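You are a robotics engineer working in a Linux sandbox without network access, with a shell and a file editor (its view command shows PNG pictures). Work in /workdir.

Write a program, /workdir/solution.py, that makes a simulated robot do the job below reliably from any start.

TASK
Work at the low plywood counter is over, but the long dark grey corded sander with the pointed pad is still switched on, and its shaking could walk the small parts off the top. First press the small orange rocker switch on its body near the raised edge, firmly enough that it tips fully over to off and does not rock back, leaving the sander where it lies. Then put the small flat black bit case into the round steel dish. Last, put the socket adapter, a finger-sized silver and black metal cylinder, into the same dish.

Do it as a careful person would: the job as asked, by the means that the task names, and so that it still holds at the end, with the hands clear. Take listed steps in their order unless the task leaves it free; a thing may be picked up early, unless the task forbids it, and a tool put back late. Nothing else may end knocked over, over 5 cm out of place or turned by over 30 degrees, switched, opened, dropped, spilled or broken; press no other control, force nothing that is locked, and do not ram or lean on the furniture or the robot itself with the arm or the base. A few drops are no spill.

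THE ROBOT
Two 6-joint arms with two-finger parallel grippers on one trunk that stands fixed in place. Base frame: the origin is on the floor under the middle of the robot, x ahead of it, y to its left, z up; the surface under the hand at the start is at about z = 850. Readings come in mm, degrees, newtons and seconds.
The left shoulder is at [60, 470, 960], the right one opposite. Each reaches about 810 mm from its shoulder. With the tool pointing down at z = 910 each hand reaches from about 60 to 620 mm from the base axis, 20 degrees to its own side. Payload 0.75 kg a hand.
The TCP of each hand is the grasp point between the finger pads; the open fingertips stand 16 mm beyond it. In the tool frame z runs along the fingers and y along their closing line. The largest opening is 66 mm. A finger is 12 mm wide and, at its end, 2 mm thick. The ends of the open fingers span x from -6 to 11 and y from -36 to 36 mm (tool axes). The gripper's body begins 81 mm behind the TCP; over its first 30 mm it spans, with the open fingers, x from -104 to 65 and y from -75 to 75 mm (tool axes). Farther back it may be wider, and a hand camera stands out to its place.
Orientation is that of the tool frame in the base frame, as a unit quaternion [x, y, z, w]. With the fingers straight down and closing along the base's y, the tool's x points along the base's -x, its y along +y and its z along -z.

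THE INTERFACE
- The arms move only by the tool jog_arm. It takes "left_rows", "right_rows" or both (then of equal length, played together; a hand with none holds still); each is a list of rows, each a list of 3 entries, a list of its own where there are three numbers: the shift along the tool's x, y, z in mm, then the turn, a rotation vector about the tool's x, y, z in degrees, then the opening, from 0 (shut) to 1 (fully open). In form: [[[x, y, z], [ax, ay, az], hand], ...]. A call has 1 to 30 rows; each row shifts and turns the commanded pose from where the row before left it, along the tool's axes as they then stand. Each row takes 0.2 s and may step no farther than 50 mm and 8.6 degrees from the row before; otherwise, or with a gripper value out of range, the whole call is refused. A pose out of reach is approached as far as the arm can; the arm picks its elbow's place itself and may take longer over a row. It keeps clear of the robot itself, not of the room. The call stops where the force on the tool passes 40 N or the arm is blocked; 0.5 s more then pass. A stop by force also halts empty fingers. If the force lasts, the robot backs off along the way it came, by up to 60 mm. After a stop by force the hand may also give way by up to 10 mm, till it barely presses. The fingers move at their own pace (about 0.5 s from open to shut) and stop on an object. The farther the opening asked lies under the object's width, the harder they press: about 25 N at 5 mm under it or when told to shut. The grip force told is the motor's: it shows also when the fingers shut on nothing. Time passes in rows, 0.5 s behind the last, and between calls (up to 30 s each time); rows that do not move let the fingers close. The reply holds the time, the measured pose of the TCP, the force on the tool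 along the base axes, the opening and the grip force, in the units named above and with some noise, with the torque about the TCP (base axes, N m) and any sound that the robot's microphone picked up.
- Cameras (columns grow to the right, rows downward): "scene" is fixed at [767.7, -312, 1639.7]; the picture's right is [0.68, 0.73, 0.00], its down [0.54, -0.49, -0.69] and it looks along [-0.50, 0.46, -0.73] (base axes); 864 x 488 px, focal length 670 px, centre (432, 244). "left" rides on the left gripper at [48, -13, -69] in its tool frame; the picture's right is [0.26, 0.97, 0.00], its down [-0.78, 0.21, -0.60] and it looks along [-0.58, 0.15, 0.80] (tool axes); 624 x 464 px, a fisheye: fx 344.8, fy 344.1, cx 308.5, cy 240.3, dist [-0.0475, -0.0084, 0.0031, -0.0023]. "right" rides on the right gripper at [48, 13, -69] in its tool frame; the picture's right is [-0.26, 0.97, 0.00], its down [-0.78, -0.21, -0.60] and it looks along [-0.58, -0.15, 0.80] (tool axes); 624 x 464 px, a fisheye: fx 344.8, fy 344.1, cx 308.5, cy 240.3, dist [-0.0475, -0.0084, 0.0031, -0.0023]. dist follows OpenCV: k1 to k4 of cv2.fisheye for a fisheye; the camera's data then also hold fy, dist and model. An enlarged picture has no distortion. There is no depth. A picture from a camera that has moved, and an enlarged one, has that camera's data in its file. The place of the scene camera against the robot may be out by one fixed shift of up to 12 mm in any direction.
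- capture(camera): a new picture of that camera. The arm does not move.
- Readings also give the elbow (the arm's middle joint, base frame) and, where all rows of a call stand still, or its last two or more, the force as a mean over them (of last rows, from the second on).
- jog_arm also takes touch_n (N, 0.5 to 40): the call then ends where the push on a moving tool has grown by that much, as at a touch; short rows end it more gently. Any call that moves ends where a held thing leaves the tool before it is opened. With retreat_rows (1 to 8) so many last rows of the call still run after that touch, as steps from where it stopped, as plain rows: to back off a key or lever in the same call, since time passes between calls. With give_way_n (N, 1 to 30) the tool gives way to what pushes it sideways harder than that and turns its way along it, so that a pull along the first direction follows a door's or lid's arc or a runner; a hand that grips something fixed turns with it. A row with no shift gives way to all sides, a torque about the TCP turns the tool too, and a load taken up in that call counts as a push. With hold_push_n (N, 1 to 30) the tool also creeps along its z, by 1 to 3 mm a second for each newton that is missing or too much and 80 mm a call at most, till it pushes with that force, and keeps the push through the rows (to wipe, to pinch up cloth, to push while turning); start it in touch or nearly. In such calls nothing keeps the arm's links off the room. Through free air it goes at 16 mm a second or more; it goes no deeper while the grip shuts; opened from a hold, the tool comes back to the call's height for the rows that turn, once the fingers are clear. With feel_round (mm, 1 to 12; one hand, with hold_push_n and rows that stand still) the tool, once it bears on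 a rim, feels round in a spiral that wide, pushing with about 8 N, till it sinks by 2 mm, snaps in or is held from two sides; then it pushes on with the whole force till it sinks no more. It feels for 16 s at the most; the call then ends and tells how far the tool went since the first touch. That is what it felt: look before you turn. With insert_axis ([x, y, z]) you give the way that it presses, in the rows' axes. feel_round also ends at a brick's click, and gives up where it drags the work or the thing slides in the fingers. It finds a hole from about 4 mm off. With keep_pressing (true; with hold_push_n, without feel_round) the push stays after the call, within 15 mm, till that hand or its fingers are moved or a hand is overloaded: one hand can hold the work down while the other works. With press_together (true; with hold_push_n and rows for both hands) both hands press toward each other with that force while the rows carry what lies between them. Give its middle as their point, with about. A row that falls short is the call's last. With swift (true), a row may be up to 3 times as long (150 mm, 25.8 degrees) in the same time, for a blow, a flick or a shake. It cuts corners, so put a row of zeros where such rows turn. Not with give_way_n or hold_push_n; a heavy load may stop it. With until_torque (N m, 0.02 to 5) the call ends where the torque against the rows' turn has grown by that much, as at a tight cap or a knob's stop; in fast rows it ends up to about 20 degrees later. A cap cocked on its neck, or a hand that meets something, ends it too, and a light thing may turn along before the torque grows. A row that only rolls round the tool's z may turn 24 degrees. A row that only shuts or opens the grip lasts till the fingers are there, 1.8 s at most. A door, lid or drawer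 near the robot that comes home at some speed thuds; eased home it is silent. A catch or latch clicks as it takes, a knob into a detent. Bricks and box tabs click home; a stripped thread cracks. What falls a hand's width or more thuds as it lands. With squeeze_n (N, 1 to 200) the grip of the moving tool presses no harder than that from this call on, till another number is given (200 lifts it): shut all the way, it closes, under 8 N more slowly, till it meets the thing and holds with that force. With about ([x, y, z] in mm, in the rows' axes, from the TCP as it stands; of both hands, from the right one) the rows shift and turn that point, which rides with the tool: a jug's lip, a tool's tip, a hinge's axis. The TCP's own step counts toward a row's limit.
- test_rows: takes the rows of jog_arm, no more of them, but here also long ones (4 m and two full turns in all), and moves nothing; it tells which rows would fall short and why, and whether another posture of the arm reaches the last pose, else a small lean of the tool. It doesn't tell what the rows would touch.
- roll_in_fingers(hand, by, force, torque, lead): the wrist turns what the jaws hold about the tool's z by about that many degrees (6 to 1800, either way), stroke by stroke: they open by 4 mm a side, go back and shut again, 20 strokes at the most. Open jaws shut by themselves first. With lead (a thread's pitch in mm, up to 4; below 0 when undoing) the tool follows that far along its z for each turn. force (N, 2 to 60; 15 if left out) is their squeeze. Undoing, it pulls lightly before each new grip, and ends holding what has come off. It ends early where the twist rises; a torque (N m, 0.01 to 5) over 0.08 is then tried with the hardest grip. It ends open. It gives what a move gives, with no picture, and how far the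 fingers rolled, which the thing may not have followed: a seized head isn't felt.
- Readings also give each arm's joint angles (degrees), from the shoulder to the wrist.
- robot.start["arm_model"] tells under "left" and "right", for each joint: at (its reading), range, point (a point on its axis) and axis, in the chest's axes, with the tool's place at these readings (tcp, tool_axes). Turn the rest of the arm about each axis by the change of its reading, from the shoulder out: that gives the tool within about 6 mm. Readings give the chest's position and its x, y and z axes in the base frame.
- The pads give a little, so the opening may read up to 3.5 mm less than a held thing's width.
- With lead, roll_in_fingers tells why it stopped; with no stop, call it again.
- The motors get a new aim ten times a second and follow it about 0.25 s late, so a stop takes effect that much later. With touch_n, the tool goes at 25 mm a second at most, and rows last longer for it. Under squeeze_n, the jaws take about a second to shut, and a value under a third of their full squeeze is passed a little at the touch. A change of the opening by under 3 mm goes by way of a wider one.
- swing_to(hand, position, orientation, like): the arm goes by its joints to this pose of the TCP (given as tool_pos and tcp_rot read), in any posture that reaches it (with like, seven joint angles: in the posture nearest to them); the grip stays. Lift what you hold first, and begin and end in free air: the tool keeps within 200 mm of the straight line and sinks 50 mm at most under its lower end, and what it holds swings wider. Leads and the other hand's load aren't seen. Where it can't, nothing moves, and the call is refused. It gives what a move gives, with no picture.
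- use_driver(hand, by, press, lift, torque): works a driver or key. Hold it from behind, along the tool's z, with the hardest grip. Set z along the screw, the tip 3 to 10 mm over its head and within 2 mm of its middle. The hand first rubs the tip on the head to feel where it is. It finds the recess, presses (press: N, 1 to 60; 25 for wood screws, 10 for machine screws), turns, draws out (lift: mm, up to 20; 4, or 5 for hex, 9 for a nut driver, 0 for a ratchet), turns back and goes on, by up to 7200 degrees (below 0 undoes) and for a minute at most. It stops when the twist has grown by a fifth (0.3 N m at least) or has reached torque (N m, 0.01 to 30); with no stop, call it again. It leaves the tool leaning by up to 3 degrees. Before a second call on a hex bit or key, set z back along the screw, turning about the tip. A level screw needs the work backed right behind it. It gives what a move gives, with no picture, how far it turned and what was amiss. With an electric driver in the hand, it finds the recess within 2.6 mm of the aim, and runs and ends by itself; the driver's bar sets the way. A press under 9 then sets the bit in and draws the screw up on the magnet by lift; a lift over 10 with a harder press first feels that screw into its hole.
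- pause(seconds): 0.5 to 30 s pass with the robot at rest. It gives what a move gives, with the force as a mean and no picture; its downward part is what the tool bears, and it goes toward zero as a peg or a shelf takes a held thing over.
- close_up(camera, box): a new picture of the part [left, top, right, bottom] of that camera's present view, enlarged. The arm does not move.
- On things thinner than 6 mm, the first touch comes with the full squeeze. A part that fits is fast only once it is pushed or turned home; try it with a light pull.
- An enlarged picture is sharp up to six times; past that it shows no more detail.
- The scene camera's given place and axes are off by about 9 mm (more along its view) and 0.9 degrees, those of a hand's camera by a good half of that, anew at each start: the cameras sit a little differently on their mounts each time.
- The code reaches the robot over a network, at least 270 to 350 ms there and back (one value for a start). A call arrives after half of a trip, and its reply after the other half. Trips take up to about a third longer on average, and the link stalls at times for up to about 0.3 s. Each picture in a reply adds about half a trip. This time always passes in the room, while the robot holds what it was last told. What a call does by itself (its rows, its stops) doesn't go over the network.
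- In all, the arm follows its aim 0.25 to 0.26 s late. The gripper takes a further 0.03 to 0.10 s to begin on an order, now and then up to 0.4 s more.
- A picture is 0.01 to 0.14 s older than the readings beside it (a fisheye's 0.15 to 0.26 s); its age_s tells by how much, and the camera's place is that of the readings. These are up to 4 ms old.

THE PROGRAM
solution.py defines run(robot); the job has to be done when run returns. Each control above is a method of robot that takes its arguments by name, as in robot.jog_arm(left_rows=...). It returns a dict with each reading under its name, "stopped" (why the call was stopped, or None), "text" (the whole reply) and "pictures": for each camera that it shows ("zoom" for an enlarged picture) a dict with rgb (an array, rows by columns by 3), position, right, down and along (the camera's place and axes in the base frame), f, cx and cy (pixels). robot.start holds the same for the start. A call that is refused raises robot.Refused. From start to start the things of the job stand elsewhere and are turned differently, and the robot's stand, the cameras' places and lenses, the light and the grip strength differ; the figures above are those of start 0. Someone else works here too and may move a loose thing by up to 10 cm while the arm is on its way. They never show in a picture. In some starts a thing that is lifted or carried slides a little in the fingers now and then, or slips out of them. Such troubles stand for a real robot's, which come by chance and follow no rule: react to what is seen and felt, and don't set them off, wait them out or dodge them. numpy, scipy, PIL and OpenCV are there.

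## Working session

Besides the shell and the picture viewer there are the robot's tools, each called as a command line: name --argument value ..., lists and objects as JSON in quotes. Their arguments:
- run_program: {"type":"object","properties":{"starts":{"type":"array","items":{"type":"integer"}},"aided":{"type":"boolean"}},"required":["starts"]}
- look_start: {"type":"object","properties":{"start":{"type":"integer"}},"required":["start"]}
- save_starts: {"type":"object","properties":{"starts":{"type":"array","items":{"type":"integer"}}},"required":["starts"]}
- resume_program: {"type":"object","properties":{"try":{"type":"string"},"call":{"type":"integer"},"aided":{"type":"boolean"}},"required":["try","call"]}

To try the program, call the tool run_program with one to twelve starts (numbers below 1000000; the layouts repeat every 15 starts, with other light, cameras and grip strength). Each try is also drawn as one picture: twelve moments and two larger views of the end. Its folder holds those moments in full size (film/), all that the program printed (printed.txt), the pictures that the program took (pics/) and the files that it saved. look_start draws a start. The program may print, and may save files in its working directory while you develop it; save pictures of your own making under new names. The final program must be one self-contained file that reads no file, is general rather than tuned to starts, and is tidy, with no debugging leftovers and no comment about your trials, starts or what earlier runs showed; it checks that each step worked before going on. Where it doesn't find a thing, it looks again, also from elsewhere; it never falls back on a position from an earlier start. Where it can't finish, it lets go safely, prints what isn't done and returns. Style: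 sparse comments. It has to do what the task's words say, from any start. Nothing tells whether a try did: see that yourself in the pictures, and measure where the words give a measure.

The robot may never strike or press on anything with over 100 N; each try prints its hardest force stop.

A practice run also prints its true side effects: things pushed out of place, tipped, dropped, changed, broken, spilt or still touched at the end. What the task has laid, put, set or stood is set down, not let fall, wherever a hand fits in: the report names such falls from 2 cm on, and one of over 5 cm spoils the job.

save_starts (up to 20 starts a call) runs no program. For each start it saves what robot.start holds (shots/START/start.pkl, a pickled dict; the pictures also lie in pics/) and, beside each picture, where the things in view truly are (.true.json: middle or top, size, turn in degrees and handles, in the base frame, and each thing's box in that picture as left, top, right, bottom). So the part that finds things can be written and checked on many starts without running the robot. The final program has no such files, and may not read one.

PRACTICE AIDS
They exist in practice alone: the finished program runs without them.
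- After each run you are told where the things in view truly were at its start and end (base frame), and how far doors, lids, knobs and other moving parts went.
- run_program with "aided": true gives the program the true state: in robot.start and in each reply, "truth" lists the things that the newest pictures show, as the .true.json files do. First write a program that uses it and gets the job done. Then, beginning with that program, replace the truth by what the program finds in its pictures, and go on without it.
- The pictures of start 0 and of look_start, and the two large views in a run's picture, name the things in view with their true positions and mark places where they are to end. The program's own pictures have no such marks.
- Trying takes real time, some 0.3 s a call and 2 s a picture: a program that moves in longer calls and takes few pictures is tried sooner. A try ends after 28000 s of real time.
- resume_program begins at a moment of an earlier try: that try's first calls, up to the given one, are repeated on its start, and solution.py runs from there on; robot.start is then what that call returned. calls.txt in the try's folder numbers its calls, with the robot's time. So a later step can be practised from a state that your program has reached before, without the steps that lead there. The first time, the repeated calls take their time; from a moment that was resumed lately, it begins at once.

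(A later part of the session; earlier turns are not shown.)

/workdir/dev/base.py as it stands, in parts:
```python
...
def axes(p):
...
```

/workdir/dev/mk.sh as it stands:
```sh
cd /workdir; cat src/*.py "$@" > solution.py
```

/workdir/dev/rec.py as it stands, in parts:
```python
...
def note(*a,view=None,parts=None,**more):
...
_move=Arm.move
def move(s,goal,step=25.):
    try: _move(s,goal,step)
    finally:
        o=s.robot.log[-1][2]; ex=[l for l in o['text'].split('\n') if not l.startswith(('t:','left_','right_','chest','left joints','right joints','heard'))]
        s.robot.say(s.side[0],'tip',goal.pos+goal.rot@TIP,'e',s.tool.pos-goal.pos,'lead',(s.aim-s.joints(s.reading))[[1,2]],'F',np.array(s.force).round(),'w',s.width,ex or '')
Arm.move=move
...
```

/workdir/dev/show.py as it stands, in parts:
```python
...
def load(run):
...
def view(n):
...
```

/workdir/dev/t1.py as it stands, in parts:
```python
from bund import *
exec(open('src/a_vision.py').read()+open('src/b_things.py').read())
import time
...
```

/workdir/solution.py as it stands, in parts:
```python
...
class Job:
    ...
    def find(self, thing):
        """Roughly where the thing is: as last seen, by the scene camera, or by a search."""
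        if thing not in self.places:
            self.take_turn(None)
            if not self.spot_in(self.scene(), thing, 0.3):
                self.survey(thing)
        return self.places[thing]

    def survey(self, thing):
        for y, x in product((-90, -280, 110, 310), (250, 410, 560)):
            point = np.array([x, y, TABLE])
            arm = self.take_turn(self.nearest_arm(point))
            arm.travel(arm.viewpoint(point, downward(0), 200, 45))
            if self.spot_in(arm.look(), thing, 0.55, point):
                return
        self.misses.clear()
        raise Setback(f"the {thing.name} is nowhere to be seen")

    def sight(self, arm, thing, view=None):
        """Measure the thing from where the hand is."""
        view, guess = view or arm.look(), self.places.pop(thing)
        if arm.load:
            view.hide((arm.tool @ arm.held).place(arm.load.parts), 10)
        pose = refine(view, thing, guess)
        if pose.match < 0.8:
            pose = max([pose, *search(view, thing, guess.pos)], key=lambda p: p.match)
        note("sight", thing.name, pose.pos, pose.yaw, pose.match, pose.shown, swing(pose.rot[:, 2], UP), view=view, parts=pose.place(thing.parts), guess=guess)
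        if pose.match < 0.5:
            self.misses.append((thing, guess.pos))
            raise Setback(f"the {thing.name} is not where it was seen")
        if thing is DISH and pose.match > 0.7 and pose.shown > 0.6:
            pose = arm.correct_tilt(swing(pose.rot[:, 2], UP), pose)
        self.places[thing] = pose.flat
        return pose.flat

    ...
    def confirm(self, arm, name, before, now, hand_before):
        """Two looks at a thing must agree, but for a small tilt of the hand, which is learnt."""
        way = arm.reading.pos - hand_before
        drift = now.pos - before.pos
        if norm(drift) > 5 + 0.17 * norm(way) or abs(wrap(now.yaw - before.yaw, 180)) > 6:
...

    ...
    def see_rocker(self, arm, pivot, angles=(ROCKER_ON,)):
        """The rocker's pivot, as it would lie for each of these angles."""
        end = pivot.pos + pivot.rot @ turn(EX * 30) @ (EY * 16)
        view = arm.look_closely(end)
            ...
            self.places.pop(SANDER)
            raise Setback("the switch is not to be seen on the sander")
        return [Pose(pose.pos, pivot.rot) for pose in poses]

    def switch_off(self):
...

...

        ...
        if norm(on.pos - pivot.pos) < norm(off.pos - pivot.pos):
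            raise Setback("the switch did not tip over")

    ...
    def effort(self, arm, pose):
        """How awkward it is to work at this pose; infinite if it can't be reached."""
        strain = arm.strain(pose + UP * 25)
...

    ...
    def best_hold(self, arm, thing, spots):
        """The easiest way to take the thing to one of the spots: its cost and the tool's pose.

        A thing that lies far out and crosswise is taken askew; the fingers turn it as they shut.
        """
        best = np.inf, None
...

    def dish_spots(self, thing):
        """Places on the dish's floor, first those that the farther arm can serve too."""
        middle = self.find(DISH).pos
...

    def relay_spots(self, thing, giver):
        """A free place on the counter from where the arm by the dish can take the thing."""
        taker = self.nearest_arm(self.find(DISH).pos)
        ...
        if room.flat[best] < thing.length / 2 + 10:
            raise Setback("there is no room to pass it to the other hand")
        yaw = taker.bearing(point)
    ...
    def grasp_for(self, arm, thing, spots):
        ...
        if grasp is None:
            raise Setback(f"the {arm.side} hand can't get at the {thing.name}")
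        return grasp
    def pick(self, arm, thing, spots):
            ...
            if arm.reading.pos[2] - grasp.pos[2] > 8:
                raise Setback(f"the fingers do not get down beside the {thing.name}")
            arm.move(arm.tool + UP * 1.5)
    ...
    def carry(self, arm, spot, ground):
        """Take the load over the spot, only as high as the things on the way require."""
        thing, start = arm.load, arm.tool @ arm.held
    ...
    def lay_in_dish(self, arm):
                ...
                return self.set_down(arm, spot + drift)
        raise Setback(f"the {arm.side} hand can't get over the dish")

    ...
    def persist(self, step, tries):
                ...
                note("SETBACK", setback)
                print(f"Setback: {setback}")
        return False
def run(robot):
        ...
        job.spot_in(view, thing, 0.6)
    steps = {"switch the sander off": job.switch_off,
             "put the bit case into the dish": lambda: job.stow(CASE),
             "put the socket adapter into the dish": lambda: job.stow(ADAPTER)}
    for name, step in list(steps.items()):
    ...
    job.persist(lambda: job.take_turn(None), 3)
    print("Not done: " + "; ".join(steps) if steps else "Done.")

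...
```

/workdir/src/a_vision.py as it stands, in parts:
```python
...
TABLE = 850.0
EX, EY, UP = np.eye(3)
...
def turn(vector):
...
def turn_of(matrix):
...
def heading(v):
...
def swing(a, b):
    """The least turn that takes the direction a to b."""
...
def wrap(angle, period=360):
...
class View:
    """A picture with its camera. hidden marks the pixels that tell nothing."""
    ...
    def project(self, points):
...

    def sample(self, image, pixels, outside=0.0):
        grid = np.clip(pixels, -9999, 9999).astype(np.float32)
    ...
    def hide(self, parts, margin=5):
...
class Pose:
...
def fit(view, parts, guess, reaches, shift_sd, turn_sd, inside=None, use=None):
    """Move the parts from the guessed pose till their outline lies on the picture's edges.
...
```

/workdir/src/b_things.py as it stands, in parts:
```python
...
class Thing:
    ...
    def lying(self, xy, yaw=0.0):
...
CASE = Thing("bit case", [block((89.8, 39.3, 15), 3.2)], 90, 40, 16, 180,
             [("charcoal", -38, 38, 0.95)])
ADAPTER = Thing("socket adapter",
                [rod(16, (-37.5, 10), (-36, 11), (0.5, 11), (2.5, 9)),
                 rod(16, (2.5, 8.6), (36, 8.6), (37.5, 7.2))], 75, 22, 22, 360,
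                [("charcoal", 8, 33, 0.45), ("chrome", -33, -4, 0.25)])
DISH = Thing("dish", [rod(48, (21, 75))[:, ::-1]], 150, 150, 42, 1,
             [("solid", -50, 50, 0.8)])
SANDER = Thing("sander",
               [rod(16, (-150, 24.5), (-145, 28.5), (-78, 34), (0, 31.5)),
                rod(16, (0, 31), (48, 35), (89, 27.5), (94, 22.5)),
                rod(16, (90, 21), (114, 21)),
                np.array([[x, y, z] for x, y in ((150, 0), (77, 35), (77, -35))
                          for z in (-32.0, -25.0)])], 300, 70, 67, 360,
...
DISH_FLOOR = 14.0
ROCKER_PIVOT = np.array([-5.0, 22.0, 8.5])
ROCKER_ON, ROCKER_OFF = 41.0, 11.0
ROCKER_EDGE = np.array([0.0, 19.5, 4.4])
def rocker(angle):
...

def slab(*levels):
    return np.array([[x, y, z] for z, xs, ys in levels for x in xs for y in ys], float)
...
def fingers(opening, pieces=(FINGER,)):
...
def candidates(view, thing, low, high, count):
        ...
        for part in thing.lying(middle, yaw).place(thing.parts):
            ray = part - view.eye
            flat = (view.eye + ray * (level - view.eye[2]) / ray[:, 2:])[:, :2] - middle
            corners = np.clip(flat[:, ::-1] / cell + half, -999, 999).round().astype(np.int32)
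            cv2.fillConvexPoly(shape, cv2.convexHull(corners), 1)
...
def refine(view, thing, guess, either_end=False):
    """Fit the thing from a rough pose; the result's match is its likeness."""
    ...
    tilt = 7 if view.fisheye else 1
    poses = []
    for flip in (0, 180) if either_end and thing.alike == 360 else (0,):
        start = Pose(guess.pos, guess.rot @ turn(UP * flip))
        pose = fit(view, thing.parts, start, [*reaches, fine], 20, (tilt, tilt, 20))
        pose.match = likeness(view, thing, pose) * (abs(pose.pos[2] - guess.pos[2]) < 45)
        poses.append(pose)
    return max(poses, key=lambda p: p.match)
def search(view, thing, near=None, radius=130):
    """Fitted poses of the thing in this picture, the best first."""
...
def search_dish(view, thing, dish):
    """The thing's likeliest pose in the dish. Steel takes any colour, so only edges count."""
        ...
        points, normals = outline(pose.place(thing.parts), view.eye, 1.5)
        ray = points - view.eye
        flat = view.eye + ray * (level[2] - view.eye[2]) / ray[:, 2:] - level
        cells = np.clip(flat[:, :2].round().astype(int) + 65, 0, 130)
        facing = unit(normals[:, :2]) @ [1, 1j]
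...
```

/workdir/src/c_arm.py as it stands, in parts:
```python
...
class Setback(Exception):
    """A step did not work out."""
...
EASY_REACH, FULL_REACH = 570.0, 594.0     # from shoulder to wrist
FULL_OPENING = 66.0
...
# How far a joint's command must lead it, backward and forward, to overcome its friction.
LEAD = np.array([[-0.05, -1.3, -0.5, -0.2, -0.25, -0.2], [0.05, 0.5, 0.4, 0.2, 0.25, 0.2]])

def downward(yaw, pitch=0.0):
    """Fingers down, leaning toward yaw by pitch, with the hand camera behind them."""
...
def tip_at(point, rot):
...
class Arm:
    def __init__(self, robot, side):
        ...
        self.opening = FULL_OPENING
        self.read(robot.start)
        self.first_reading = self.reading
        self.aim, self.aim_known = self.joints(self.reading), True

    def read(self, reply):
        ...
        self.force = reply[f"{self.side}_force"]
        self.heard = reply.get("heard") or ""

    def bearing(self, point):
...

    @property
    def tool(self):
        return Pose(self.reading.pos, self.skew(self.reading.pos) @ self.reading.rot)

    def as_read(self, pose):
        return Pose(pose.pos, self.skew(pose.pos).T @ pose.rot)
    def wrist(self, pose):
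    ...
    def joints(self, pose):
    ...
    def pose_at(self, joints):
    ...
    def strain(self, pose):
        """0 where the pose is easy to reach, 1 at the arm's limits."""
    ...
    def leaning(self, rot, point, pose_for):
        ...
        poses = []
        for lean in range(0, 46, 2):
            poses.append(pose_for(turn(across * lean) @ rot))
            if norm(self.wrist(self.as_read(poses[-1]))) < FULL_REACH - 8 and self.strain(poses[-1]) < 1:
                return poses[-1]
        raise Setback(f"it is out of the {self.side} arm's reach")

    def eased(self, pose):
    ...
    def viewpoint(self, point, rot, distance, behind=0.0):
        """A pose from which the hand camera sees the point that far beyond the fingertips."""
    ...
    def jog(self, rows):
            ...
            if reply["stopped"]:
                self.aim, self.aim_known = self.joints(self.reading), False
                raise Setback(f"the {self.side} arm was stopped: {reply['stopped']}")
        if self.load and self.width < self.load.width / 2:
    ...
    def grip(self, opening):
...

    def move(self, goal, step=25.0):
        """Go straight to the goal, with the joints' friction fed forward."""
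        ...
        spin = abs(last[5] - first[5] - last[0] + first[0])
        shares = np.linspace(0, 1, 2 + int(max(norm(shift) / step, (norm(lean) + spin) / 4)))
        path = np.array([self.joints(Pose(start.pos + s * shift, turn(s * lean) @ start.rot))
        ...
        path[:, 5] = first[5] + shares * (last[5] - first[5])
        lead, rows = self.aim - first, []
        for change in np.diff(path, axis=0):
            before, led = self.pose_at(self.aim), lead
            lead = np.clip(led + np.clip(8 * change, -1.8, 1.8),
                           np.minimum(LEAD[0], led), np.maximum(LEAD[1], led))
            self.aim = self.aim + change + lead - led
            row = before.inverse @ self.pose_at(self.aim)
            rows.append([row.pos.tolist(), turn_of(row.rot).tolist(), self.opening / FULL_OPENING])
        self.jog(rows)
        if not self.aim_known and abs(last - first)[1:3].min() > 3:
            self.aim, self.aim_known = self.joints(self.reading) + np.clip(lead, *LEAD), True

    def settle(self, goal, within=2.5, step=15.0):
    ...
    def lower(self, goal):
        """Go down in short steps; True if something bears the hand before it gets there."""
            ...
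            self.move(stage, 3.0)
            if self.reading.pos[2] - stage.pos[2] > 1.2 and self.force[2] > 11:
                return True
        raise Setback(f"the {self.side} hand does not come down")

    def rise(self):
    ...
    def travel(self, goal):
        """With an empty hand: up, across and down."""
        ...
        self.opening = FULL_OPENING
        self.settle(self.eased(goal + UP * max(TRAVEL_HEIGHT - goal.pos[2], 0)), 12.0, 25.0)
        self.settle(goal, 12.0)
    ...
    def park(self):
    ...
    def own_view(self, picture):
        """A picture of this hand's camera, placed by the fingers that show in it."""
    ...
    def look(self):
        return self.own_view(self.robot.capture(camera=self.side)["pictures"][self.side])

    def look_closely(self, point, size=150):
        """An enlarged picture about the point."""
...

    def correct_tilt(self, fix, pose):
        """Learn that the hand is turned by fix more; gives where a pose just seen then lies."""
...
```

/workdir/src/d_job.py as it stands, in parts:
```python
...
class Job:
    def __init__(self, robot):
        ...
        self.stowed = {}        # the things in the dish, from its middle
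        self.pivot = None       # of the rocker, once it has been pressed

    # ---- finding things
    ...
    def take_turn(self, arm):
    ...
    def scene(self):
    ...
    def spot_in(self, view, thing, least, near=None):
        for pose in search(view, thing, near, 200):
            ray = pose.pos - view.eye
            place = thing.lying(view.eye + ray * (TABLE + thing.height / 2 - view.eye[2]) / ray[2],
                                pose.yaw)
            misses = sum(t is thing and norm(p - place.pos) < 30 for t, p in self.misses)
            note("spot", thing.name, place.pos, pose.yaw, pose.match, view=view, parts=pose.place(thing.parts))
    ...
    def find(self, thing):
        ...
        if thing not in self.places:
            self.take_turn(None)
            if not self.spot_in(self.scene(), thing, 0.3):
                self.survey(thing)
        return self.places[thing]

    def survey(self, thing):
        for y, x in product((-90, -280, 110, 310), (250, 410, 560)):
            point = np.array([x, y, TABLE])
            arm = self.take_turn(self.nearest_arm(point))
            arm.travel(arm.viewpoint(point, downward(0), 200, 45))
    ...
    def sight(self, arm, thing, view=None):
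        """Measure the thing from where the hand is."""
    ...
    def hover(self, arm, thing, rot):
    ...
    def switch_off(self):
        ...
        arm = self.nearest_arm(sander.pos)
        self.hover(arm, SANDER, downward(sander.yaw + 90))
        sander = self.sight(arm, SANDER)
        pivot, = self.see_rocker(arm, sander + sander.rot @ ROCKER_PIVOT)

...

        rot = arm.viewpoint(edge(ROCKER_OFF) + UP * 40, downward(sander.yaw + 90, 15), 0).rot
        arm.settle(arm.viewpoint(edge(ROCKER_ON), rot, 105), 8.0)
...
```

```bash
cd /workdir && cp -r src dev/src_run010 && python3 - <<'E'
import re
def sub(f,*pairs):
    s=open(f).read()
    for a,b in pairs:
        assert s.count(a)==1,(f,a,s.count(a))
        s=s.replace(a,b)
    open(f,'w').write(s)
open('dev/sub.py','w').write('''def sub(f,*pairs):
    s=open(f).read()
    for a,b in pairs:
        assert s.count(a)==1,(f,a,s.count(a))
        s=s.replace(a,b)
    open(f,'w').write(s)
''')
sub('src/a_vision.py',
('''    def sample(self, image''','''    def cast(self, points, level):
        """Where the lines of sight through the points meet that height."""
        ray = points - self.eye
        return self.eye + ray * (level - self.eye[2]) / ray[..., 2:]

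    def sample(self, image'''))
sub('src/b_things.py',
('''            ray = part - view.eye
            flat = (view.eye + ray * (level - view.eye[2]) / ray[:, 2:])[:, :2] - middle
''','''            flat = view.cast(part, level)[:, :2] - middle
'''),
('''        ray = points - view.eye
        flat = view.eye + ray * (level[2] - view.eye[2]) / ray[:, 2:] - level
''','''        flat = view.cast(points, level[2]) - level
'''))
sub('src/c_arm.py',
('''LEAD = np.array([[-0.05, -1.3, -0.5, -0.2, -0.25, -0.2], [0.05, 0.5, 0.4, 0.2, 0.25, 0.2]])''',
 '''LEAD = np.array([[-0.1, -1.5, -0.45, -0.1, -0.2, -0.15], [0.1, 0.6, 0.35, 0.1, 0.2, 0.15]])'''),
('''        self.read(robot.start)
        self.first_reading = self.reading
        self.aim, self.aim_known = self.joints(self.reading), True
''','''        self.lead = np.zeros(6)
        self.clicks = 0
        self.read(robot.start)
        self.first_reading = self.reading
'''),
('''        self.heard = reply.get("heard") or ""
''','''        self.clicks += "click" in (reply.get("heard") or "")
'''),
('''        poses = []
        for lean in range(0, 46, 2):
            poses.append(pose_for(turn(across * lean) @ rot))
            if norm(self.wrist(self.as_read(poses[-1]))) < FULL_REACH - 8 and self.strain(poses[-1]) < 1:
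                return poses[-1]
''','''        for lean in range(0, 46, 2):
            pose = pose_for(turn(across * lean) @ rot)
            if norm(self.wrist(self.as_read(pose))) < FULL_REACH - 8 and self.strain(pose) < 1:
                return pose
'''),
('''                self.aim, self.aim_known = self.joints(self.reading), False
''','''                self.lead = np.zeros(6)
'''),
('''        lead, rows = self.aim - first, []
        for change in np.diff(path, axis=0):
            before, led = self.pose_at(self.aim), lead
            lead = np.clip(led + np.clip(8 * change, -1.8, 1.8),
                           np.minimum(LEAD[0], led), np.maximum(LEAD[1], led))
            self.aim = self.aim + change + lead - led
            row = before.inverse @ self.pose_at(self.aim)
            rows.append([row.pos.tolist(), turn_of(row.rot).tolist(), self.opening / FULL_OPENING])
        self.jog(rows)
        if not self.aim_known and abs(last - first)[1:3].min() > 3:
            self.aim, self.aim_known = self.joints(self.reading) + np.clip(lead, *LEAD), True
''','''        rows = []
        for before, after in zip(path, path[1:]):
            aim = self.pose_at(before + self.lead)
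            self.lead = np.clip(self.lead + 8 * (after - before), *LEAD)
            row = aim.inverse @ self.pose_at(after + self.lead)
            rows.append([row.pos.tolist(), turn_of(row.rot).tolist(), self.opening / FULL_OPENING])
        self.jog(rows)
'''))
sub('dev/rec.py',("'lead',(s.aim-s.joints(s.reading))[[1,2]],","'lead',s.lead[[1,2]],"))
E
python3 - <<'E'
import sys; sys.path.insert(0,'/workdir/dev'); import os; os.chdir('/workdir')
from show import *
mx=[]
for r in ('9.7','10.13','10.2','10.8','10.11'):
    log,_=load(r)
    rows=[row for n,k,o in log if n=='jog_arm' for key in k if key.endswith('rows') for row in k[key]]
    print(r,len(log),log[-1][2]['t'],max(norm(x[0]) for x in rows),max(norm(x[1]) for x in rows))
E
grep -h borne -B6 runs/010_start{2,8,11}/trace.txt | grep -v TRUE | cut -c1-110
```

```text
9.7 129 217.9 33.65065173314253 5.419946565598857
10.13 170 278.0 38.03837230630753 6.052071583488886
10.2 92 156.0 33.58216733457558 4.947086848265817
10.8 94 155.7 43.96028432751622 5.751057784489243
10.11 89 151.9 41.93685471963403 5.528827229663577
51 l tip [320.8 176.4 878.3] e [-0.1 -0.3 -0.5] lead [0.4 0.7] F [ 4. -1.  6.] w 39.2 
52 l tip [320.8 176.4 871.8] e [-0.8 -0.3 -1.3] lead [0.4 0.5] F [ 3. -2.  6.] w 39.2 
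53 l tip [320.8 176.4 865. ] e [-0.9 -1.3  2.1] lead [0.8 0.4] F [ 3. -2. 10.] w 39.2 
54 l tip [320.8 176.4 860.6] e [-0.5 -1.6  6.4] lead [1.6 0.6] F [-0.  1. 18.] w 39.2 
54 # borne True [-0.5 -1.6  1. ]
--
84 l tip [367.8 166.2 871.5] e [-0.9 -0.4 -0.2] lead [0.4 0.5] F [ 3. -3.  5.] w 20.3 
85 l tip [367.8 166.2 865.3] e [-0.5 -0.2  0.2] lead [0.6 0.4] F [ 3. -2.  9.] w 20.3 
86 l tip [367.8 166.2 859.4] e [-0.2 -0.3  5.8] lead [1.2 0.7] F [ 4. -2. 20.] w 20.6 
86 # borne True [-0.2 -0.3 -0.1]
--
57 r tip [287.1  73.7 876.6] e [-0.5  0.1 -0.8] lead [0.6 0.1] F [-1.  0.  4.] w 39.2 
58 r tip [287.1  73.7 869.4] e [ 0.5 -0.5  1.2] lead [0.5 0.7] F [-3. -7.  5.] w 39.2 
59 r tip [287.1  73.7 863.7] e [2.  2.3 6.9] lead [0.9 1.4] F [ 2.  5. 12.] w 39.2 
59 # borne True [2.  2.3 1.8]
--
86 r tip [323.8  43.8 879.3] e [ 1.5 -1.8 -1.5] lead [-0.7  0.5] F [-2. -3. -2.] w 20.0 
87 r tip [323.8  43.8 871.4] e [ 0.3 -0.8 -0.5] lead [0.4 0.6] F [2. 1. 5.] w 20.0 
88 r tip [323.8  43.8 864.7] e [0.6 0.3 2.4] lead [0.6 0.8] F [ 5.  8. 12.] w 20.0 
88 # borne True [ 0.6  0.3 -3.5]
--
50 r tip [351.7  -5.5 870.5] e [-0.1  0.3  2. ] lead [-1.1  0.7] F [-1. -1. -2.] w 39.5 
51 r tip [351.7  -5.5 867.5] e [-0.3  0.1  2.2] lead [0.7 0.7] F [-5. -5.  9.] w 39.5 
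52 r tip [351.7  -5.5 863.6] e [0.  0.5 5.9] lead [1.1 1.1] F [ 9. 14. 19.] w 39.5 
52 # borne True [0.  0.5 0. ]
--
81 r tip [318.5 -38.5 874.3] e [ 0.7 -1.1 -1.8] lead [0.5 0.3] F [2. 3. 5.] w 20.5 
82 r tip [318.5 -38.5 867.8] e [ 0.2 -0.1  0.9] lead [0.5 0.6] F [2. 1. 6.] w 20.5 
83 r tip [318.5 -38.5 863.5] e [0.3 0.4 4.6] lead [0.8 1.1] F [ 1.  0. 13.] w 20.3 
83 # borne True [ 0.3  0.4 -2.2]
```

```bash
cd /workdir && python3 - <<'E'
import sys; sys.path.insert(0,'dev')
from sub import sub
sub('src/c_arm.py',
('''    def move(self, goal, step=25.0):''','''    def move(self, goal, step=20.0):'''),
('''shares = np.linspace(0, 1, 2 + int(max(norm(shift) / step, (norm(lean) + spin) / 4)))''',
 '''shares = np.linspace(0, 1, 2 + int(max(1, norm(shift) / step, (norm(lean) + spin) / 4)))'''),
('''self.lead + 8 * (after - before), *LEAD)''','''self.lead + np.clip(8 * (after - before), -1.4, 1.4), *LEAD)'''),
('''0)), 12.0, 25.0)''','''0)), 12.0, 20.0)'''),
('''            if self.reading.pos[2] - stage.pos[2] > 1.2 and self.force[2] > 11:
                return True
''','''            if self.force[2] > (11 if self.reading.pos[2] - stage.pos[2] > 1.2 else 20):
                return True
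'''),
('''    def move(self, goal''','''    def release(self):
        self.load = None
        self.grip(self.width + 9)
        self.rise()

    def move(self, goal'''))
sub('dev/rec.py',("step=25.","step=20."))
sub('src/d_job.py',
('''        self.pivot = None       # of the rocker, once it has been pressed
''','''        self.clicked = False    # whether the last press made the switch click
'''),
('''            ray = pose.pos - view.eye
            place = thing.lying(view.eye + ray * (TABLE + thing.height / 2 - view.eye[2]) / ray[2],
                                pose.yaw)
''','''            place = thing.lying(view.cast(pose.pos, TABLE + thing.height / 2), pose.yaw)
'''),
('''            self.take_turn(None)
            if not self.spot_in(self.scene(), thing, 0.3):
                self.survey(thing)
        return self.places[thing]
''','''            self.take_turn(None)
            view = self.scene()
            for other in (SANDER, DISH, CASE, ADAPTER):
                if other not in self.places and other not in self.stowed:
                    self.spot_in(view, other, 0.3)
        if thing not in self.places:
            self.survey(thing)
        return self.places[thing]
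'''),
('''        self.hover(arm, SANDER, downward(sander.yaw + 90))
        sander = self.sight(arm, SANDER)
''','''        across = 90 if abs(wrap(sander.yaw + 90 - arm.bearing(sander.pos))) < 90 else -90
        self.hover(arm, SANDER, downward(sander.yaw + across))
        sander = self.sight(arm, SANDER)
'''),
('''downward(sander.yaw + 90, 15), 0).rot''','''downward(sander.yaw + across, across / 6), 0).rot'''),
)
E
grep -n "def switch_off" -A34 src/d_job.py >/dev/null; cut -c1-130 runs/009_start7/trace.txt | grep -v " tip " | grep -v mount | sed -n 1,60p
```

```text
0 # spot sander [540.7 213.3 883.5] -91.37 0.64
0 # spot bit case [ 512.7 -141.5  858. ] -5.8 1.0
0 # spot dish [344.1 196.2 871. ] -2.38 0.67
0 # spot socket adapter [259.1 -38.6 861. ] -147.35 0.43
0 # spot socket adapter [ 554.3 -327.3  861. ] -118.29 0.13
0 # spot socket adapter [284.8 -23.1 861. ] 28.4 0.0
0 # spot socket adapter [ 521.1 -128.9  861. ] 170.51 0.0
3 # sight sander [548.6 208.  878.5] -89.7 0.78 0.84 [ 0.2  1.3 -0. ]
4 # rocker 41.0 [574.1 219.1 883.4] 1.0
6 # rocker 41.0 [574.  219.9 882.4] 0.99
8 # rocker 41.0 [574.  221.8 885.2] 0.97
8 # tilt left [ 1.6 -0.1  0.5] [574.8 223.3 885.1]
11 # rocker 41.0 [574.8 222.5 886.7] 0.93
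15    EVENT click None
17    TRUE detail sander [550.0, 215.0, 884.0] -90.0 0
18    TRUE detail sander [551.0, 215.0, 884.0] -90.0 1
19    TRUE detail sander [550.0, 215.0, 883.0] -90.0 0
21 # rocker 41.0 [576.  222.1 881.6] 0.96
21 # rocker 11.0 [572.9 222.1 888.5] 0.97
22 # costs [inf inf]
24 # relay [350.  20. 850.] 79.91 546.53
24 # relay costs [inf 7.3]
26 # sight bit case [ 521.7 -139.6  851.8] -5.47 1.0 1.0 [-1.  -1.6  0. ]
26 # hold right 5.0 90.0
27    TRUE bit case [514.0, -185.0, 858.0] 178.0 0
28    TRUE bit case [512.0, -193.0, 858.0] 179.0 0
28 # sight bit case [ 508.1 -197.9  855.3] -2.49 1.0 0.82 [-1. -3.  0.]
28 # SETBACK the bit case has moved
29 # costs [inf inf]
31 # relay [350.  20. 850.] 79.91 546.53
31 # relay costs [inf 7.3]
33 # sight bit case [ 505.  -194.5  852.9] -2.19 1.0 1.0 [-1.3 -1.7  0. ]
33 # hold right 5.0 90.0
36 # sight bit case [ 508.9 -197.3  855.5] -2.67 1.0 1.0 [-1.7 -2.   0. ]
36 # tilt right [-3.1 -1.5 -0.5] [ 512.  -199.4  856.8]
38 # sight bit case [ 512.4 -197.8  857.4] -3.28 1.0 1.0 [ 0.4  0.9 -0. ]
44    TRUE bit case [512.0, -195.0, 858.0] 179.0 0
45    TRUE bit case [511.0, -195.0, 866.0] 179.0 1
46    TRUE bit case [512.0, -194.0, 870.0] 179.0 0
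47 # held [ 2.5 -0.   9.3] [ 2.6  0.7 10.1] 1.0 0.8 [ 0.2  0.7 -0. ]
48    TRUE bit case [346.0, 29.0, 870.0] -116.0 0
49    TRUE bit case [346.0, 29.0, 864.0] -115.0 0
50    TRUE bit case [346.0, 28.0, 858.0] -116.0 0
51    TRUE bit case [347.0, 28.0, 858.0] -116.0 0
51 # borne True [-0.   0.4  1.3]
53 # costs [ 0. inf]
56 # sight dish [354.6 193.8 869.9] -1.33 0.82 0.87 [ 0.1  0.1 -0. ]
56 # tilt left [1.6 0.1 0.5] [354.3 194.  869.8]
56 # inside bit case False [20. 30.  1.] 128.0 0.29
56 # inside socket adapter False [-7. 24.  4.] -72.0 0.21
58 # sight bit case [344.3  30.3 855.8] 65.08 0.99 1.0 [-1.2 -0.2  0. ]
58 # hold left 0.0 -90.0
62 # sight bit case [345.7  30.  855.8] 65.37 1.0 1.0 [ 0.1 -0.6  0. ]
62 # tilt left [ 2.2 -0.6  0.6] [346.8  29.7 855.8]
64 # sight bit case [346.4  29.8 856.1] 65.58 1.0 1.0 [-0.   0.2  0. ]
71    TRUE bit case [348.0, 27.0, 858.0] -115.0 0
72    TRUE bit case [349.0, 27.0, 871.0] -115.0 0
73 # held [ 5.9 -0.1 10.4] [ 6.  -2.  11.4] 0.91 0.74 [-0.8  0.3  0. ]
74    TRUE bit case [351.0, 26.0, 914.0] -115.0 1
75    TRUE bit case [343.0, 198.0, 921.0] -116.0 1
```

```bash
cd /workdir && cat > src/d_job.py <<'E'


# ---------------------------------------------------------------- the job

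GRIP_POINT = {CASE: np.array([0.0, 0.0, -5.0]), ADAPTER: np.array([-8.0, 0.0, -6.5])}
OFF_CENTRE = {CASE: 14.0, ADAPTER: 31.0}    # side by side in the dish
CARRY_GAP = 14.0
HAND_UNDERSIDE = np.array([[62, -25, -62], [62, 25, -62], [45, -75, -81], [45, 75, -81.0]])
YAW_CHOICES = np.array([0, 30, -30, 60, -60, 90])


def cheapest(options):
    return min(options, key=lambda option: option[0])


class Job:
    def __init__(self, robot):
        self.robot = robot
        self.arms = [Arm(robot, "left"), Arm(robot, "right")]
        self.active = None      # the arm that is out over the counter
        self.places = {}        # where each thing is thought to be on the counter
        self.misses = []        # (thing, place) that a close look did not bear out
        self.left_at = {}       # where a thing left the fingers, if not seen on the counter since
        self.stowed = {}        # the poses of the things in the dish, from its middle

    # ---- finding things

    def nearest_arm(self, point):
        return min(self.arms, key=lambda arm: norm(arm.shoulder - point))

    def take_turn(self, arm):
        for other in self.arms:
            if other is not arm:
                other.park()
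        self.active = arm
        return arm

    def scene(self):
        return View(self.robot.capture(camera="scene")["pictures"]["scene"])

    def spot_in(self, view, thing, least, near=None):
        for pose in search(view, thing, near, 200):
            place = thing.lying(view.cast(pose.pos, TABLE + thing.height / 2), pose.yaw)
            misses = sum(t is thing and norm(p - place.pos) < 30 for t, p in self.misses)
            note("spot", thing.name, place.pos, pose.yaw, pose.match, view=view, parts=pose.place(thing.parts))
            if pose.match > least and misses < 2:
                self.places[thing] = place
                return True
        return False

    def survey(self, thing):
        """Search the counter with the hand cameras."""
        for y, x in product((-90, -280, 110, 310), (250, 410, 560)):
            point = np.array([x, y, TABLE])
            arm = self.take_turn(self.nearest_arm(point))
            arm.travel(arm.viewpoint(point, downward(0), 200, 45))
            if self.spot_in(arm.look(), thing, 0.55, point):
                return True
        self.misses.clear()
        return False

    def find(self, thing):
        """Roughly where the thing is: as last seen, by the scene camera, or by a search."""
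        if thing not in self.places:
            self.take_turn(None)
            view = self.scene()
            for other in (SANDER, DISH, CASE, ADAPTER):
                if other not in self.places and other not in self.stowed:
                    self.spot_in(view, other, 0.3)
        if thing not in self.places and not self.survey(thing):
            raise Setback(f"the {thing.name} is nowhere to be seen")
        return self.places[thing]

    def sight(self, arm, thing, view=None):
        """Measure the thing from where the hand is."""
        view, guess = view or arm.look(), self.places.pop(thing)
        if arm.load:
            view.hide(arm.load_pose.place(arm.load.parts), 10)
        pose = refine(view, thing, guess)
        if pose.match < 0.8:
            pose = max([pose, *search(view, thing, guess.pos)], key=lambda p: p.match)
        note("sight", thing.name, pose.pos, pose.yaw, pose.match, pose.shown, swing(pose.rot[:, 2], UP), view=view, parts=pose.place(thing.parts), guess=guess)
        if pose.match < 0.5:
            self.misses.append((thing, guess.pos))
            raise Setback(f"the {thing.name} is not where it was seen")
        if thing is DISH and pose.match > 0.7 and pose.shown > 0.6:
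            pose = arm.correct_tilt(swing(pose.rot[:, 2], UP), pose)
        self.left_at.pop(thing, None)
        self.places[thing] = pose.flat
        return pose.flat

    def hover(self, arm, thing, rot):
        place = self.find(thing)
        self.take_turn(arm).travel(arm.viewpoint(place.pos, rot, 130, 50 if thing is DISH else 30))

    def confirm(self, arm, thing, before, now, hand_before):
        """Two looks at a thing must agree, but for a small tilt of the hand, which is learnt."""
        way = arm.reading.pos - hand_before
        drift = now.pos - before.pos
        if norm(drift) > 5 + 0.17 * norm(way) or abs(wrap(now.yaw - before.yaw, 180)) > 6:
            raise Setback(f"the {thing.name} has moved")
        return arm.correct_tilt(swing(way - drift, way), now) if norm(way) > 60 else now

    # ---- the switch

    def see_rocker(self, arm, pivot, angles=(ROCKER_ON,)):
        """The rocker's pivot, as it would lie for each of these angles."""
        end = pivot.pos + pivot.rot @ turn(EX * 30) @ (EY * 16)
        view = arm.look_closely(end)
        count, _, stats, centres = cv2.connectedComponentsWithStats(np.uint8(view.orange > 0.5))
        if count > 1:
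            off = centres[1 + stats[1:, cv2.CC_STAT_AREA].argmax()] - view.project(end)
            pivot = pivot + view.axes[:, :2] @ off * norm(end - view.eye) / view.f
        poses = [fit(view, rocker(angle), pivot, (8, 6, 4, 2, 1, 1), 15, 1, view.orange,
                     lambda p: np.hypot(*(p + ROCKER_PIVOT).T[1:]) > 33) for angle in angles]
        for angle, pose in zip(angles, poses): note("rocker", angle, pose.pos, pose.match, view=view, parts=pose.place(rocker(angle)), guess=pivot)
        if max(pose.match for pose in poses) < 0.7:
            del self.places[SANDER]
            raise Setback("the switch is not to be seen on the sander")
        return [Pose(pose.pos, pivot.rot) for pose in poses]

    def approach_switch(self, arm):
        """Bring the shut fingers just over the rocker; gives its pivot and the tool's pose."""
        sander = self.places[SANDER]
        side = 1 if abs(wrap(sander.yaw + 90 - arm.bearing(sander.pos))) < 90 else -1
        self.hover(arm, SANDER, downward(sander.yaw + 90 * side))
        sander = self.sight(arm, SANDER)
        pivot, = self.see_rocker(arm, sander + sander.rot @ ROCKER_PIVOT)
        rot = arm.viewpoint(rocker_edge(pivot, ROCKER_OFF) + UP * 40,
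                            downward(sander.yaw + 90 * side, 15 * side), 0).rot
        arm.settle(arm.viewpoint(rocker_edge(pivot, ROCKER_ON), rot, 105), 8.0)
        pivot, = self.see_rocker(arm, pivot)
        arm.opening = 0.0
        for height in (35, 17):
            hand, above = arm.reading.pos, tip_at(rocker_edge(pivot, ROCKER_ON) + UP * height, rot)
            arm.settle(above, 4.0)
            pivot = self.confirm(arm, SANDER, pivot, *self.see_rocker(arm, pivot), hand)
        return pivot, above

    def switch_off(self):
        arm = self.nearest_arm(self.find(SANDER).pos)
        pivot, above = self.approach_switch(arm)
        earlier_clicks = arm.clicks
        arm.settle(tip_at(rocker_edge(pivot, ROCKER_ON + 8) + UP * 5, above.rot), 2.0, 6.0)
        for angle in np.arange(ROCKER_ON, ROCKER_OFF - 20, -7.5):
            arm.move(tip_at(rocker_edge(pivot, angle), above.rot), 3.0)
            if (arm.clicks > earlier_clicks and angle <= ROCKER_OFF) or arm.force[2] > 20:
                break
        arm.settle(above, 3.0)
        if 0 < earlier_clicks == arm.clicks:    # it snapped over before and has stayed there
            return
        on, off = self.see_rocker(arm, pivot, (ROCKER_ON, ROCKER_OFF))
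        if norm(on.pos - pivot.pos) < norm(off.pos - pivot.pos):
            raise Setback("the switch did not tip over")

    # ---- choosing a hand, a hold and a place

    def effort(self, arm, pose):
        """How awkward it is to work at this pose; infinite if it can't be reached."""
        strain = arm.strain(pose + UP * 25)
        points = pose.place([HAND_UNDERSIDE])[0]
        tight = any(np.any((thing.distance(place, points) < 15)
                           & (points[:, 2] < TABLE + thing.height + 6))
                    for thing, place in self.places.items())
        return np.inf if strain > 1 or tight else 15 * strain + 15 * strain ** 3

    def best_spot(self, arm, hold, spots):
        return cheapest((self.effort(arm, spot @ hold) + rank / 4, spot)
                        for rank, spot in enumerate(spots))

    def best_hold(self, arm, thing, spots):
        """The easiest way to take the thing to one of the spots: its cost and the tool's pose.

        A thing that lies far out and crosswise is taken askew; the fingers turn it as they shut.
        """
        best = np.inf, None
        for askew, pitch, yaw in product((0, 15, -15, 28, -28), range(0, 41, 5), (0, 180)):
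            hold = tip_at(GRIP_POINT[thing] + UP * pitch / 16, downward(yaw, pitch))
            grasp = self.places[thing] @ Pose(np.zeros(3), turn(UP * askew)) @ hold
            cost = pitch + 3 * max(pitch - 25, 0) + 3 * abs(askew)
            if cost < best[0] and (cost := cost + self.effort(arm, grasp)) < best[0]:
                best = cheapest([best, (cost + self.best_spot(arm, hold, spots)[0], grasp)])
        return best

    def best_arm(self, thing, spots):
        return cheapest((self.best_hold(arm, thing, spots)[0], arm) for arm in self.arms)

    def dish_spots(self, thing):
        """Places on the dish's floor, first those that the farther arm can serve too."""
        middle = self.find(DISH).pos
        if CASE in self.stowed:
            case = self.stowed[CASE]
            yaws, sides = [case.yaw], [1 if case.pos @ case.rot[:, 1] < 0 else -1]
        else:
            far = max(self.arms, key=lambda arm: norm(arm.shoulder - middle))
            yaws, sides = far.bearing(middle) + YAW_CHOICES, [1, -1]
        up = DISH_FLOOR + (thing.height - DISH.height) / 2
        return [Pose(middle + turn(UP * yaw) @ [0, side * OFF_CENTRE[thing], up],
                     turn(UP * (yaw + flip))) for yaw, side, flip in product(yaws, sides, (0, 180))]

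    def relay_spots(self, thing):
        """A free place on the counter from where the arm by the dish can take the thing."""
        giver, taker = (self.nearest_arm(self.places[t].pos) for t in (thing, DISH))
        self.take_turn(None)
        view, cell = self.scene(), 10
        grid = np.moveaxis(np.mgrid[150:650:cell, -400:400:cell, TABLE:TABLE + 1][..., 0], 0, 2)
        free = view.sample(cv2.medianBlur(view.solid, 5), view.project(grid), 1.0) < 0.6
        free |= thing.distance(self.places[thing], grid) < 25
        room = cell * cv2.distanceTransform(np.uint8(free), cv2.DIST_L2, 5)
        for other, place in self.places.items():
            if other is not thing:
                room = np.minimum(room, other.distance(place, grid))
        stretch = np.maximum(norm(grid - giver.shoulder, axis=2) - 40,
                             norm(grid - taker.shoulder, axis=2))
        merit = np.minimum(room, 80) - 0.4 * np.maximum(stretch, 545) - 0.02 * stretch
        merit[room < thing.length / 2 + 10] = -np.inf
        if merit.max() == -np.inf:
            raise Setback("there is no room to pass it to the other hand")
        point = grid.reshape(-1, 3)[merit.argmax()]
        note("relay", point, room.flat[merit.argmax()], stretch.flat[merit.argmax()])
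        return [thing.lying(point, yaw + flip)
                for yaw, flip in product(taker.bearing(point) + YAW_CHOICES, (0, 180))]

    def plan(self, thing):
        """The arm to use and, if the dish is too far for it, spots on the way there."""
        self.find(thing)
        cost, arm = self.best_arm(thing, self.dish_spots(thing))
        note("costs", cost, arm.side)
        if cost < 50:
            return arm, None
        spots = self.relay_spots(thing)
        relay_cost, giver = self.best_arm(thing, spots)
        note("relay costs", relay_cost, giver.side)
        if cost < relay_cost + 40:
            return arm, None
        return giver if relay_cost < np.inf else self.nearest_arm(self.places[thing].pos), spots

    # ---- moving the small parts

    def approach(self, arm, thing, spots):
        """Bring the open fingers just over the thing; gives the tool's pose for the grasp."""
        grasp = self.best_hold(arm, thing, spots)[1]
        outward = downward(arm.bearing(self.places[thing].pos))
        self.hover(arm, thing, grasp.rot if grasp else outward)
        place = self.sight(arm, thing)
        grasp = self.best_hold(arm, thing, spots)[1]
        if not grasp:
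            raise Setback(f"the {arm.side} hand can't get at the {thing.name}")
        hold = place.inverse @ grasp
        note("hold", arm.side, np.degrees(np.arccos(-hold.rot[2, 2])), heading(hold.rot[:, 1]))
        for distance, behind in ((50, 15), (thing.height / 2 + 13, 0)):
            hand = arm.reading.pos
            arm.settle(arm.viewpoint(place.pos, (place @ hold).rot, distance, behind), 4.0)
            place = self.confirm(arm, thing, place, self.sight(arm, thing), hand)
            self.places[thing] = place
        return place @ hold

    def pick(self, arm, thing, spots):
        grasp = self.approach(arm, thing, spots)
        place = self.places[thing]
        sides = place.place([np.outer([-0.5, 0.5], EY * thing.width)])[0]
        room = min((other.distance(at, sides).min() for other, at in self.places.items()
                    if other is not thing), default=50)
        arm.grip(thing.width + 2 * np.clip(room - 8, 5, 13))
        arm.settle(arm.eased(grasp + UP * (thing.height + 3)), 3.0)
        if arm.lower(grasp):
            if arm.reading.pos[2] - grasp.pos[2] > 8:
                raise Setback(f"the fingers do not get down beside the {thing.name}")
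            arm.move(arm.tool + UP * 1.5)
        arm.load, arm.held = thing, arm.tool.inverse @ place
        arm.grip(0.0)
        if arm.width > thing.width + 4:
            arm.release()
            raise Setback(f"the {thing.name} sits askew in the fingers")
        arm.settle(arm.eased(arm.tool + UP * CARRY_GAP), 6.0, 5.0)
        arm.see_load()

    def carry(self, arm, spot, ground):
        """Take the load over the spot, only as high as the things on the way require."""
        thing, start = arm.load, arm.load_pose
        way = np.linspace(start.pos, spot.pos, 30)
        tallest = max((other.height for other, place in self.places.items() if other is not thing
                       and other.distance(place, way).min() < thing.length / 2 + 12), default=0)
        height = ground + tallest + CARRY_GAP + thing.height / 2
        if start.pos[2] < height:
            arm.settle(arm.eased(arm.tool + UP * (height - start.pos[2])), 5.0)
        arm.settle(arm.eased(spot @ arm.held.inverse + UP * (height - spot.pos[2])), 3.5)

    def part_with_load(self, arm):
        at = arm.load_pose
        self.places[arm.load] = self.left_at[arm.load] = arm.load.lying(at.pos, at.yaw)
        arm.release()

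    def set_down(self, arm, spot):
        goal = spot @ arm.held.inverse
        arm.lower(goal + UP * -12)
        note("borne", arm.reading.pos - goal.pos)
        if arm.reading.pos[2] - goal.pos[2] > CASE.height + 6:
            raise Setback(f"the {arm.load.name} catches on something")
        self.part_with_load(arm)

    def lay_on_counter(self, arm, spots):
        spot = self.best_spot(arm, arm.held.inverse, spots)[1]
        spot += UP * (self.places[arm.load].pos[2] - spot.pos[2])
        self.carry(arm, spot, spot.pos[2] - arm.load.height / 2)
        self.set_down(arm, spot)

    def lay_in_dish(self, arm):
        for _ in range(5):
            dish = self.places[DISH]
            cost, spot = self.best_spot(arm, arm.held.inverse, self.dish_spots(arm.load))
            if cost == np.inf:
                break
            self.carry(arm, spot, dish.pos[2] - DISH.height / 2)
            try:
                drift = self.sight(arm, DISH).pos - dish.pos
            except Setback:
                if not self.spot_in(self.scene(), DISH, 0.3):
                    raise
                continue
            if norm(drift) < 8:
                return self.set_down(arm, spot + drift)
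        raise Setback(f"the {arm.side} hand can't get over the dish")

    def look_into_dish(self, arm, things, yaw=0.0):
        """Measure the dish, and those of the things that show in it."""
        self.hover(arm, DISH, downward(arm.bearing(self.find(DISH).pos) + yaw))
        view = arm.look()
        dish = self.sight(arm, DISH, view)
        view = arm.own_view(view.picture)   # again, with the tilt just learnt
        for thing in things:
            pose = search_dish(view, thing, dish)
            note("inside", thing.name, pose.pos - dish.pos, pose.yaw, pose.match, view=view, parts=pose.place(thing.parts), dish=dish)
            if pose.match > 0.36:
                self.stowed[thing] = pose + -dish.pos
                view.hide(pose.place(thing.parts))

    def lies_in_dish(self, thing):
        """Whether the thing left the fingers at the dish, and is in it rather than beside it."""
        left = self.left_at.get(thing)
        if not left or DISH.distance(self.find(DISH), left.pos) > 40:
            return False
        self.places.pop(thing, None)
        arm = self.active or self.nearest_arm(left.pos)
        for yaw in (0, 60):
            if thing not in self.stowed:
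                self.look_into_dish(arm, [*self.stowed, thing], yaw)
        seen = thing in self.stowed
        self.take_turn(None)
        if self.spot_in(self.scene(), thing, 0.35) or (not seen and self.survey(thing)):
            self.stowed.pop(thing, None)
            return False
        if not seen:
            if DISH.distance(self.places[DISH], left.pos) > 0:
                return False
            print(f"The {thing.name} went into the dish, but can't be made out there.")
            self.stowed[thing] = left + -self.places[DISH].pos
        return True

    def stow(self, thing):
        for _ in range(4):
            if self.lies_in_dish(thing):
                return
            arm, relay = self.plan(thing)
            if relay:
                self.pick(arm, thing, relay)
                self.lay_on_counter(arm, relay)
            else:
                self.look_into_dish(arm, list(self.stowed))
                self.pick(arm, thing, self.dish_spots(thing))
                self.lay_in_dish(arm)
        raise Setback(f"the {thing.name} is not in the dish yet")

    def let_go(self):
        """Lay a load back where it was or, failing that, straight down; then get clear."""
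        for arm in self.arms:
            if arm.load and arm.width > arm.load.width / 2:
                if spot := self.places.pop(arm.load, None):
                    self.carry(arm, spot, spot.pos[2] - arm.load.height / 2)
                arm.lower(arm.tool + UP * (TABLE - arm.reading.pos[2]))
            if arm.load:
                self.part_with_load(arm)
            arm.rise()

    def persist(self, step, attempts):
        for _ in range(attempts):
            try:
                self.let_go()
                step()
                return True
            except (Setback, self.robot.Refused) as setback:
                note("SETBACK", setback)
                print(f"Setback: {setback}")
        return False


def run(robot):
    job = Job(robot)
    steps = {"switch the sander off": job.switch_off,
             "put the bit case into the dish": lambda: job.stow(CASE),
             "put the socket adapter into the dish": lambda: job.stow(ADAPTER)}
    for name, step in list(steps.items()):
        if not job.persist(step, 8):
            break
        del steps[name]
    undone = list(steps)
    if not job.persist(lambda: job.take_turn(None), 4):
        undone.append("take the hands clear")
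    print("Not done: " + "; ".join(undone) if undone else "Done.")
E
python3 - <<'E'
import sys; sys.path.insert(0,'dev')
from sub import sub
sub('src/b_things.py',
('''def slab(''','''def rocker_edge(pivot, angle):
    return pivot.pos + pivot.rot @ turn(EX * angle) @ ROCKER_EDGE


def slab('''))
sub('src/c_arm.py',
('''    def as_read(''','''    @property
    def load_pose(self):
        return self.tool @ self.held

    def as_read('''),
('''    def correct_tilt(''','''    def see_load(self):
        """Measure how the load has settled between the fingers."""
        view, yaw = self.look(), self.load_pose.yaw
        yaw += wrap(heading(self.tool.rot[:, 1]) + 90 - yaw, 180)
        pose = Pose(self.tool.place([self.held.pos * [1, 0, 1]])[0], turn(UP * yaw))
        seen = refine(view, self.load, pose)
        note("held", (self.tool.inverse @ seen).pos, (view.cast(seen.pos, pose.pos[2]) - self.tool.pos) @ self.tool.rot, self.held.pos, seen.match, seen.shown, swing(seen.rot[:, 2], UP), view=view, parts=seen.place(self.load.parts), guess=pose)
        if seen.match > 0.6:
            pose = Pose(view.cast(seen.pos, min(seen.pos[2], pose.pos[2])), seen.flat.rot)
        self.held = self.tool.inverse @ pose

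    def correct_tilt('''))
E
sh dev/mk.sh dev/rec.py; python3 -c "import solution"; grep -h -B3 -A4 click runs/0{09,10}*/trace.txt | grep -o "F \[.*\]\|click" | tr '\n' ' '
cat > dev/fp.py <<'E'
import sys; sys.path.insert(0,'dev')
from show import *
import json
from multiprocessing import Pool
N={'bit case':CASE,'socket adapter':ADAPTER,'steel parts dish':DISH,'detail sander':SANDER}
def one(s):
    st=pickle.load(open(f'shots/{s}/start.pkl','rb')); v=View(st['pictures']['scene'])
    d=json.load(open(glob.glob(f'shots/{s}/pics/*scene*.true.json')[0])); L=d if isinstance(d,list) else d.get('things') or d
    T={t['name']:np.array(t['centre']) for t in L}; out={}
    for n,th in N.items():
        ps=search(v,th); ok=[n in T and norm(v.cast(p.pos,T[n][2])-T[n])<50 for p in ps]
        out[n]=(max([p.match for p,o in zip(ps,ok) if o],default=0),max([p.match for p,o in zip(ps,ok) if not o],default=0))
    return out
if __name__=='__main__':
    cv2.setNumThreads(1)
    R=Pool(2).map(one,range(60))
    for n in N:
        a=np.array([r[n] for r in R]); i=np.argsort(a[:,0])[:8]; j=np.argsort(-a[:,1])[:6]
        print(n,'true low',[(int(k),round(float(a[k,0]),2)) for k in i],'false high',[(int(k),round(float(a[k,1]),2)) for k in j])
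E
time OMP_NUM_THREADS=1 python3 dev/fp.py
```

```text
F [ 26. -14.   2.] F [ 25. -13.   2.] F [-15.   8.  -1.] click F [-22.  10.  -2.] F [-26.  11.  -1.] F [ 5. -5. 12.] F [ 23. -14.  -0.] F [-14.   9.   1.] click F [-17.  10.  -2.] F [-19.  12.  -1.] F [ 15. -11.   7.] F [-4.  3. -7.] F [-4.  2. -8.] F [ 4. -2.  7.] click F [-13.   6.  -1.] F [-9.  4. -6.] F [-6.  4. -2.] F [-19.   9.   3.] F [ 6. -2.  6.] F [-2. -1.  6.] F [-15.   7.  -2.] click F [ 3. -2.  6.] F [-15.   7.  -1.] F [ 3. -2. 12.] F [-2.  2. -8.] F [ 8. -6. -3.] F [-4.  3. -9.] F [ 25. -16.   2.] click F [-18.  11.  -2.] F [ 4. -3.  1.] F [-10.   6.  -8.] F [-6.  4.  3.] bit case true low [(48, 0.98), (2, 0.99), (54, 0.99), (35, 0.99), (37, 0.99), (0, 1.0), (1, 1.0), (3, 1.0)] false high [(33, 0.48), (4, 0.46), (53, 0.39), (3, 0.39), (55, 0.39), (2, 0.38)]
socket adapter true low [(0, 0.0), (37, 0.33), (7, 0.43), (50, 0.48), (5, 0.48), (30, 0.51), (15, 0.55), (35, 0.56)] false high [(18, 0.6), (4, 0.42), (58, 0.41), (0, 0.4), (30, 0.38), (37, 0.37)]
steel parts dish true low [(16, 0.44), (58, 0.44), (57, 0.47), (5, 0.48), (50, 0.48), (1, 0.51), (43, 0.53), (31, 0.54)] false high [(3, 0.37), (48, 0.37), (8, 0.32), (5, 0.32), (30, 0.31), (21, 0.3)]
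detail sander true low [(3, 0.0), (12, 0.0), (22, 0.0), (18, 0.0), (41, 0.0), (42, 0.0), (44, 0.0), (34, 0.0)] false high [(18, 0.89), (3, 0.88), (44, 0.79), (42, 0.77), (56, 0.77), (41, 0.74)]
real	0m23.160s
user	0m41.157s
sys	0m0.831s
```

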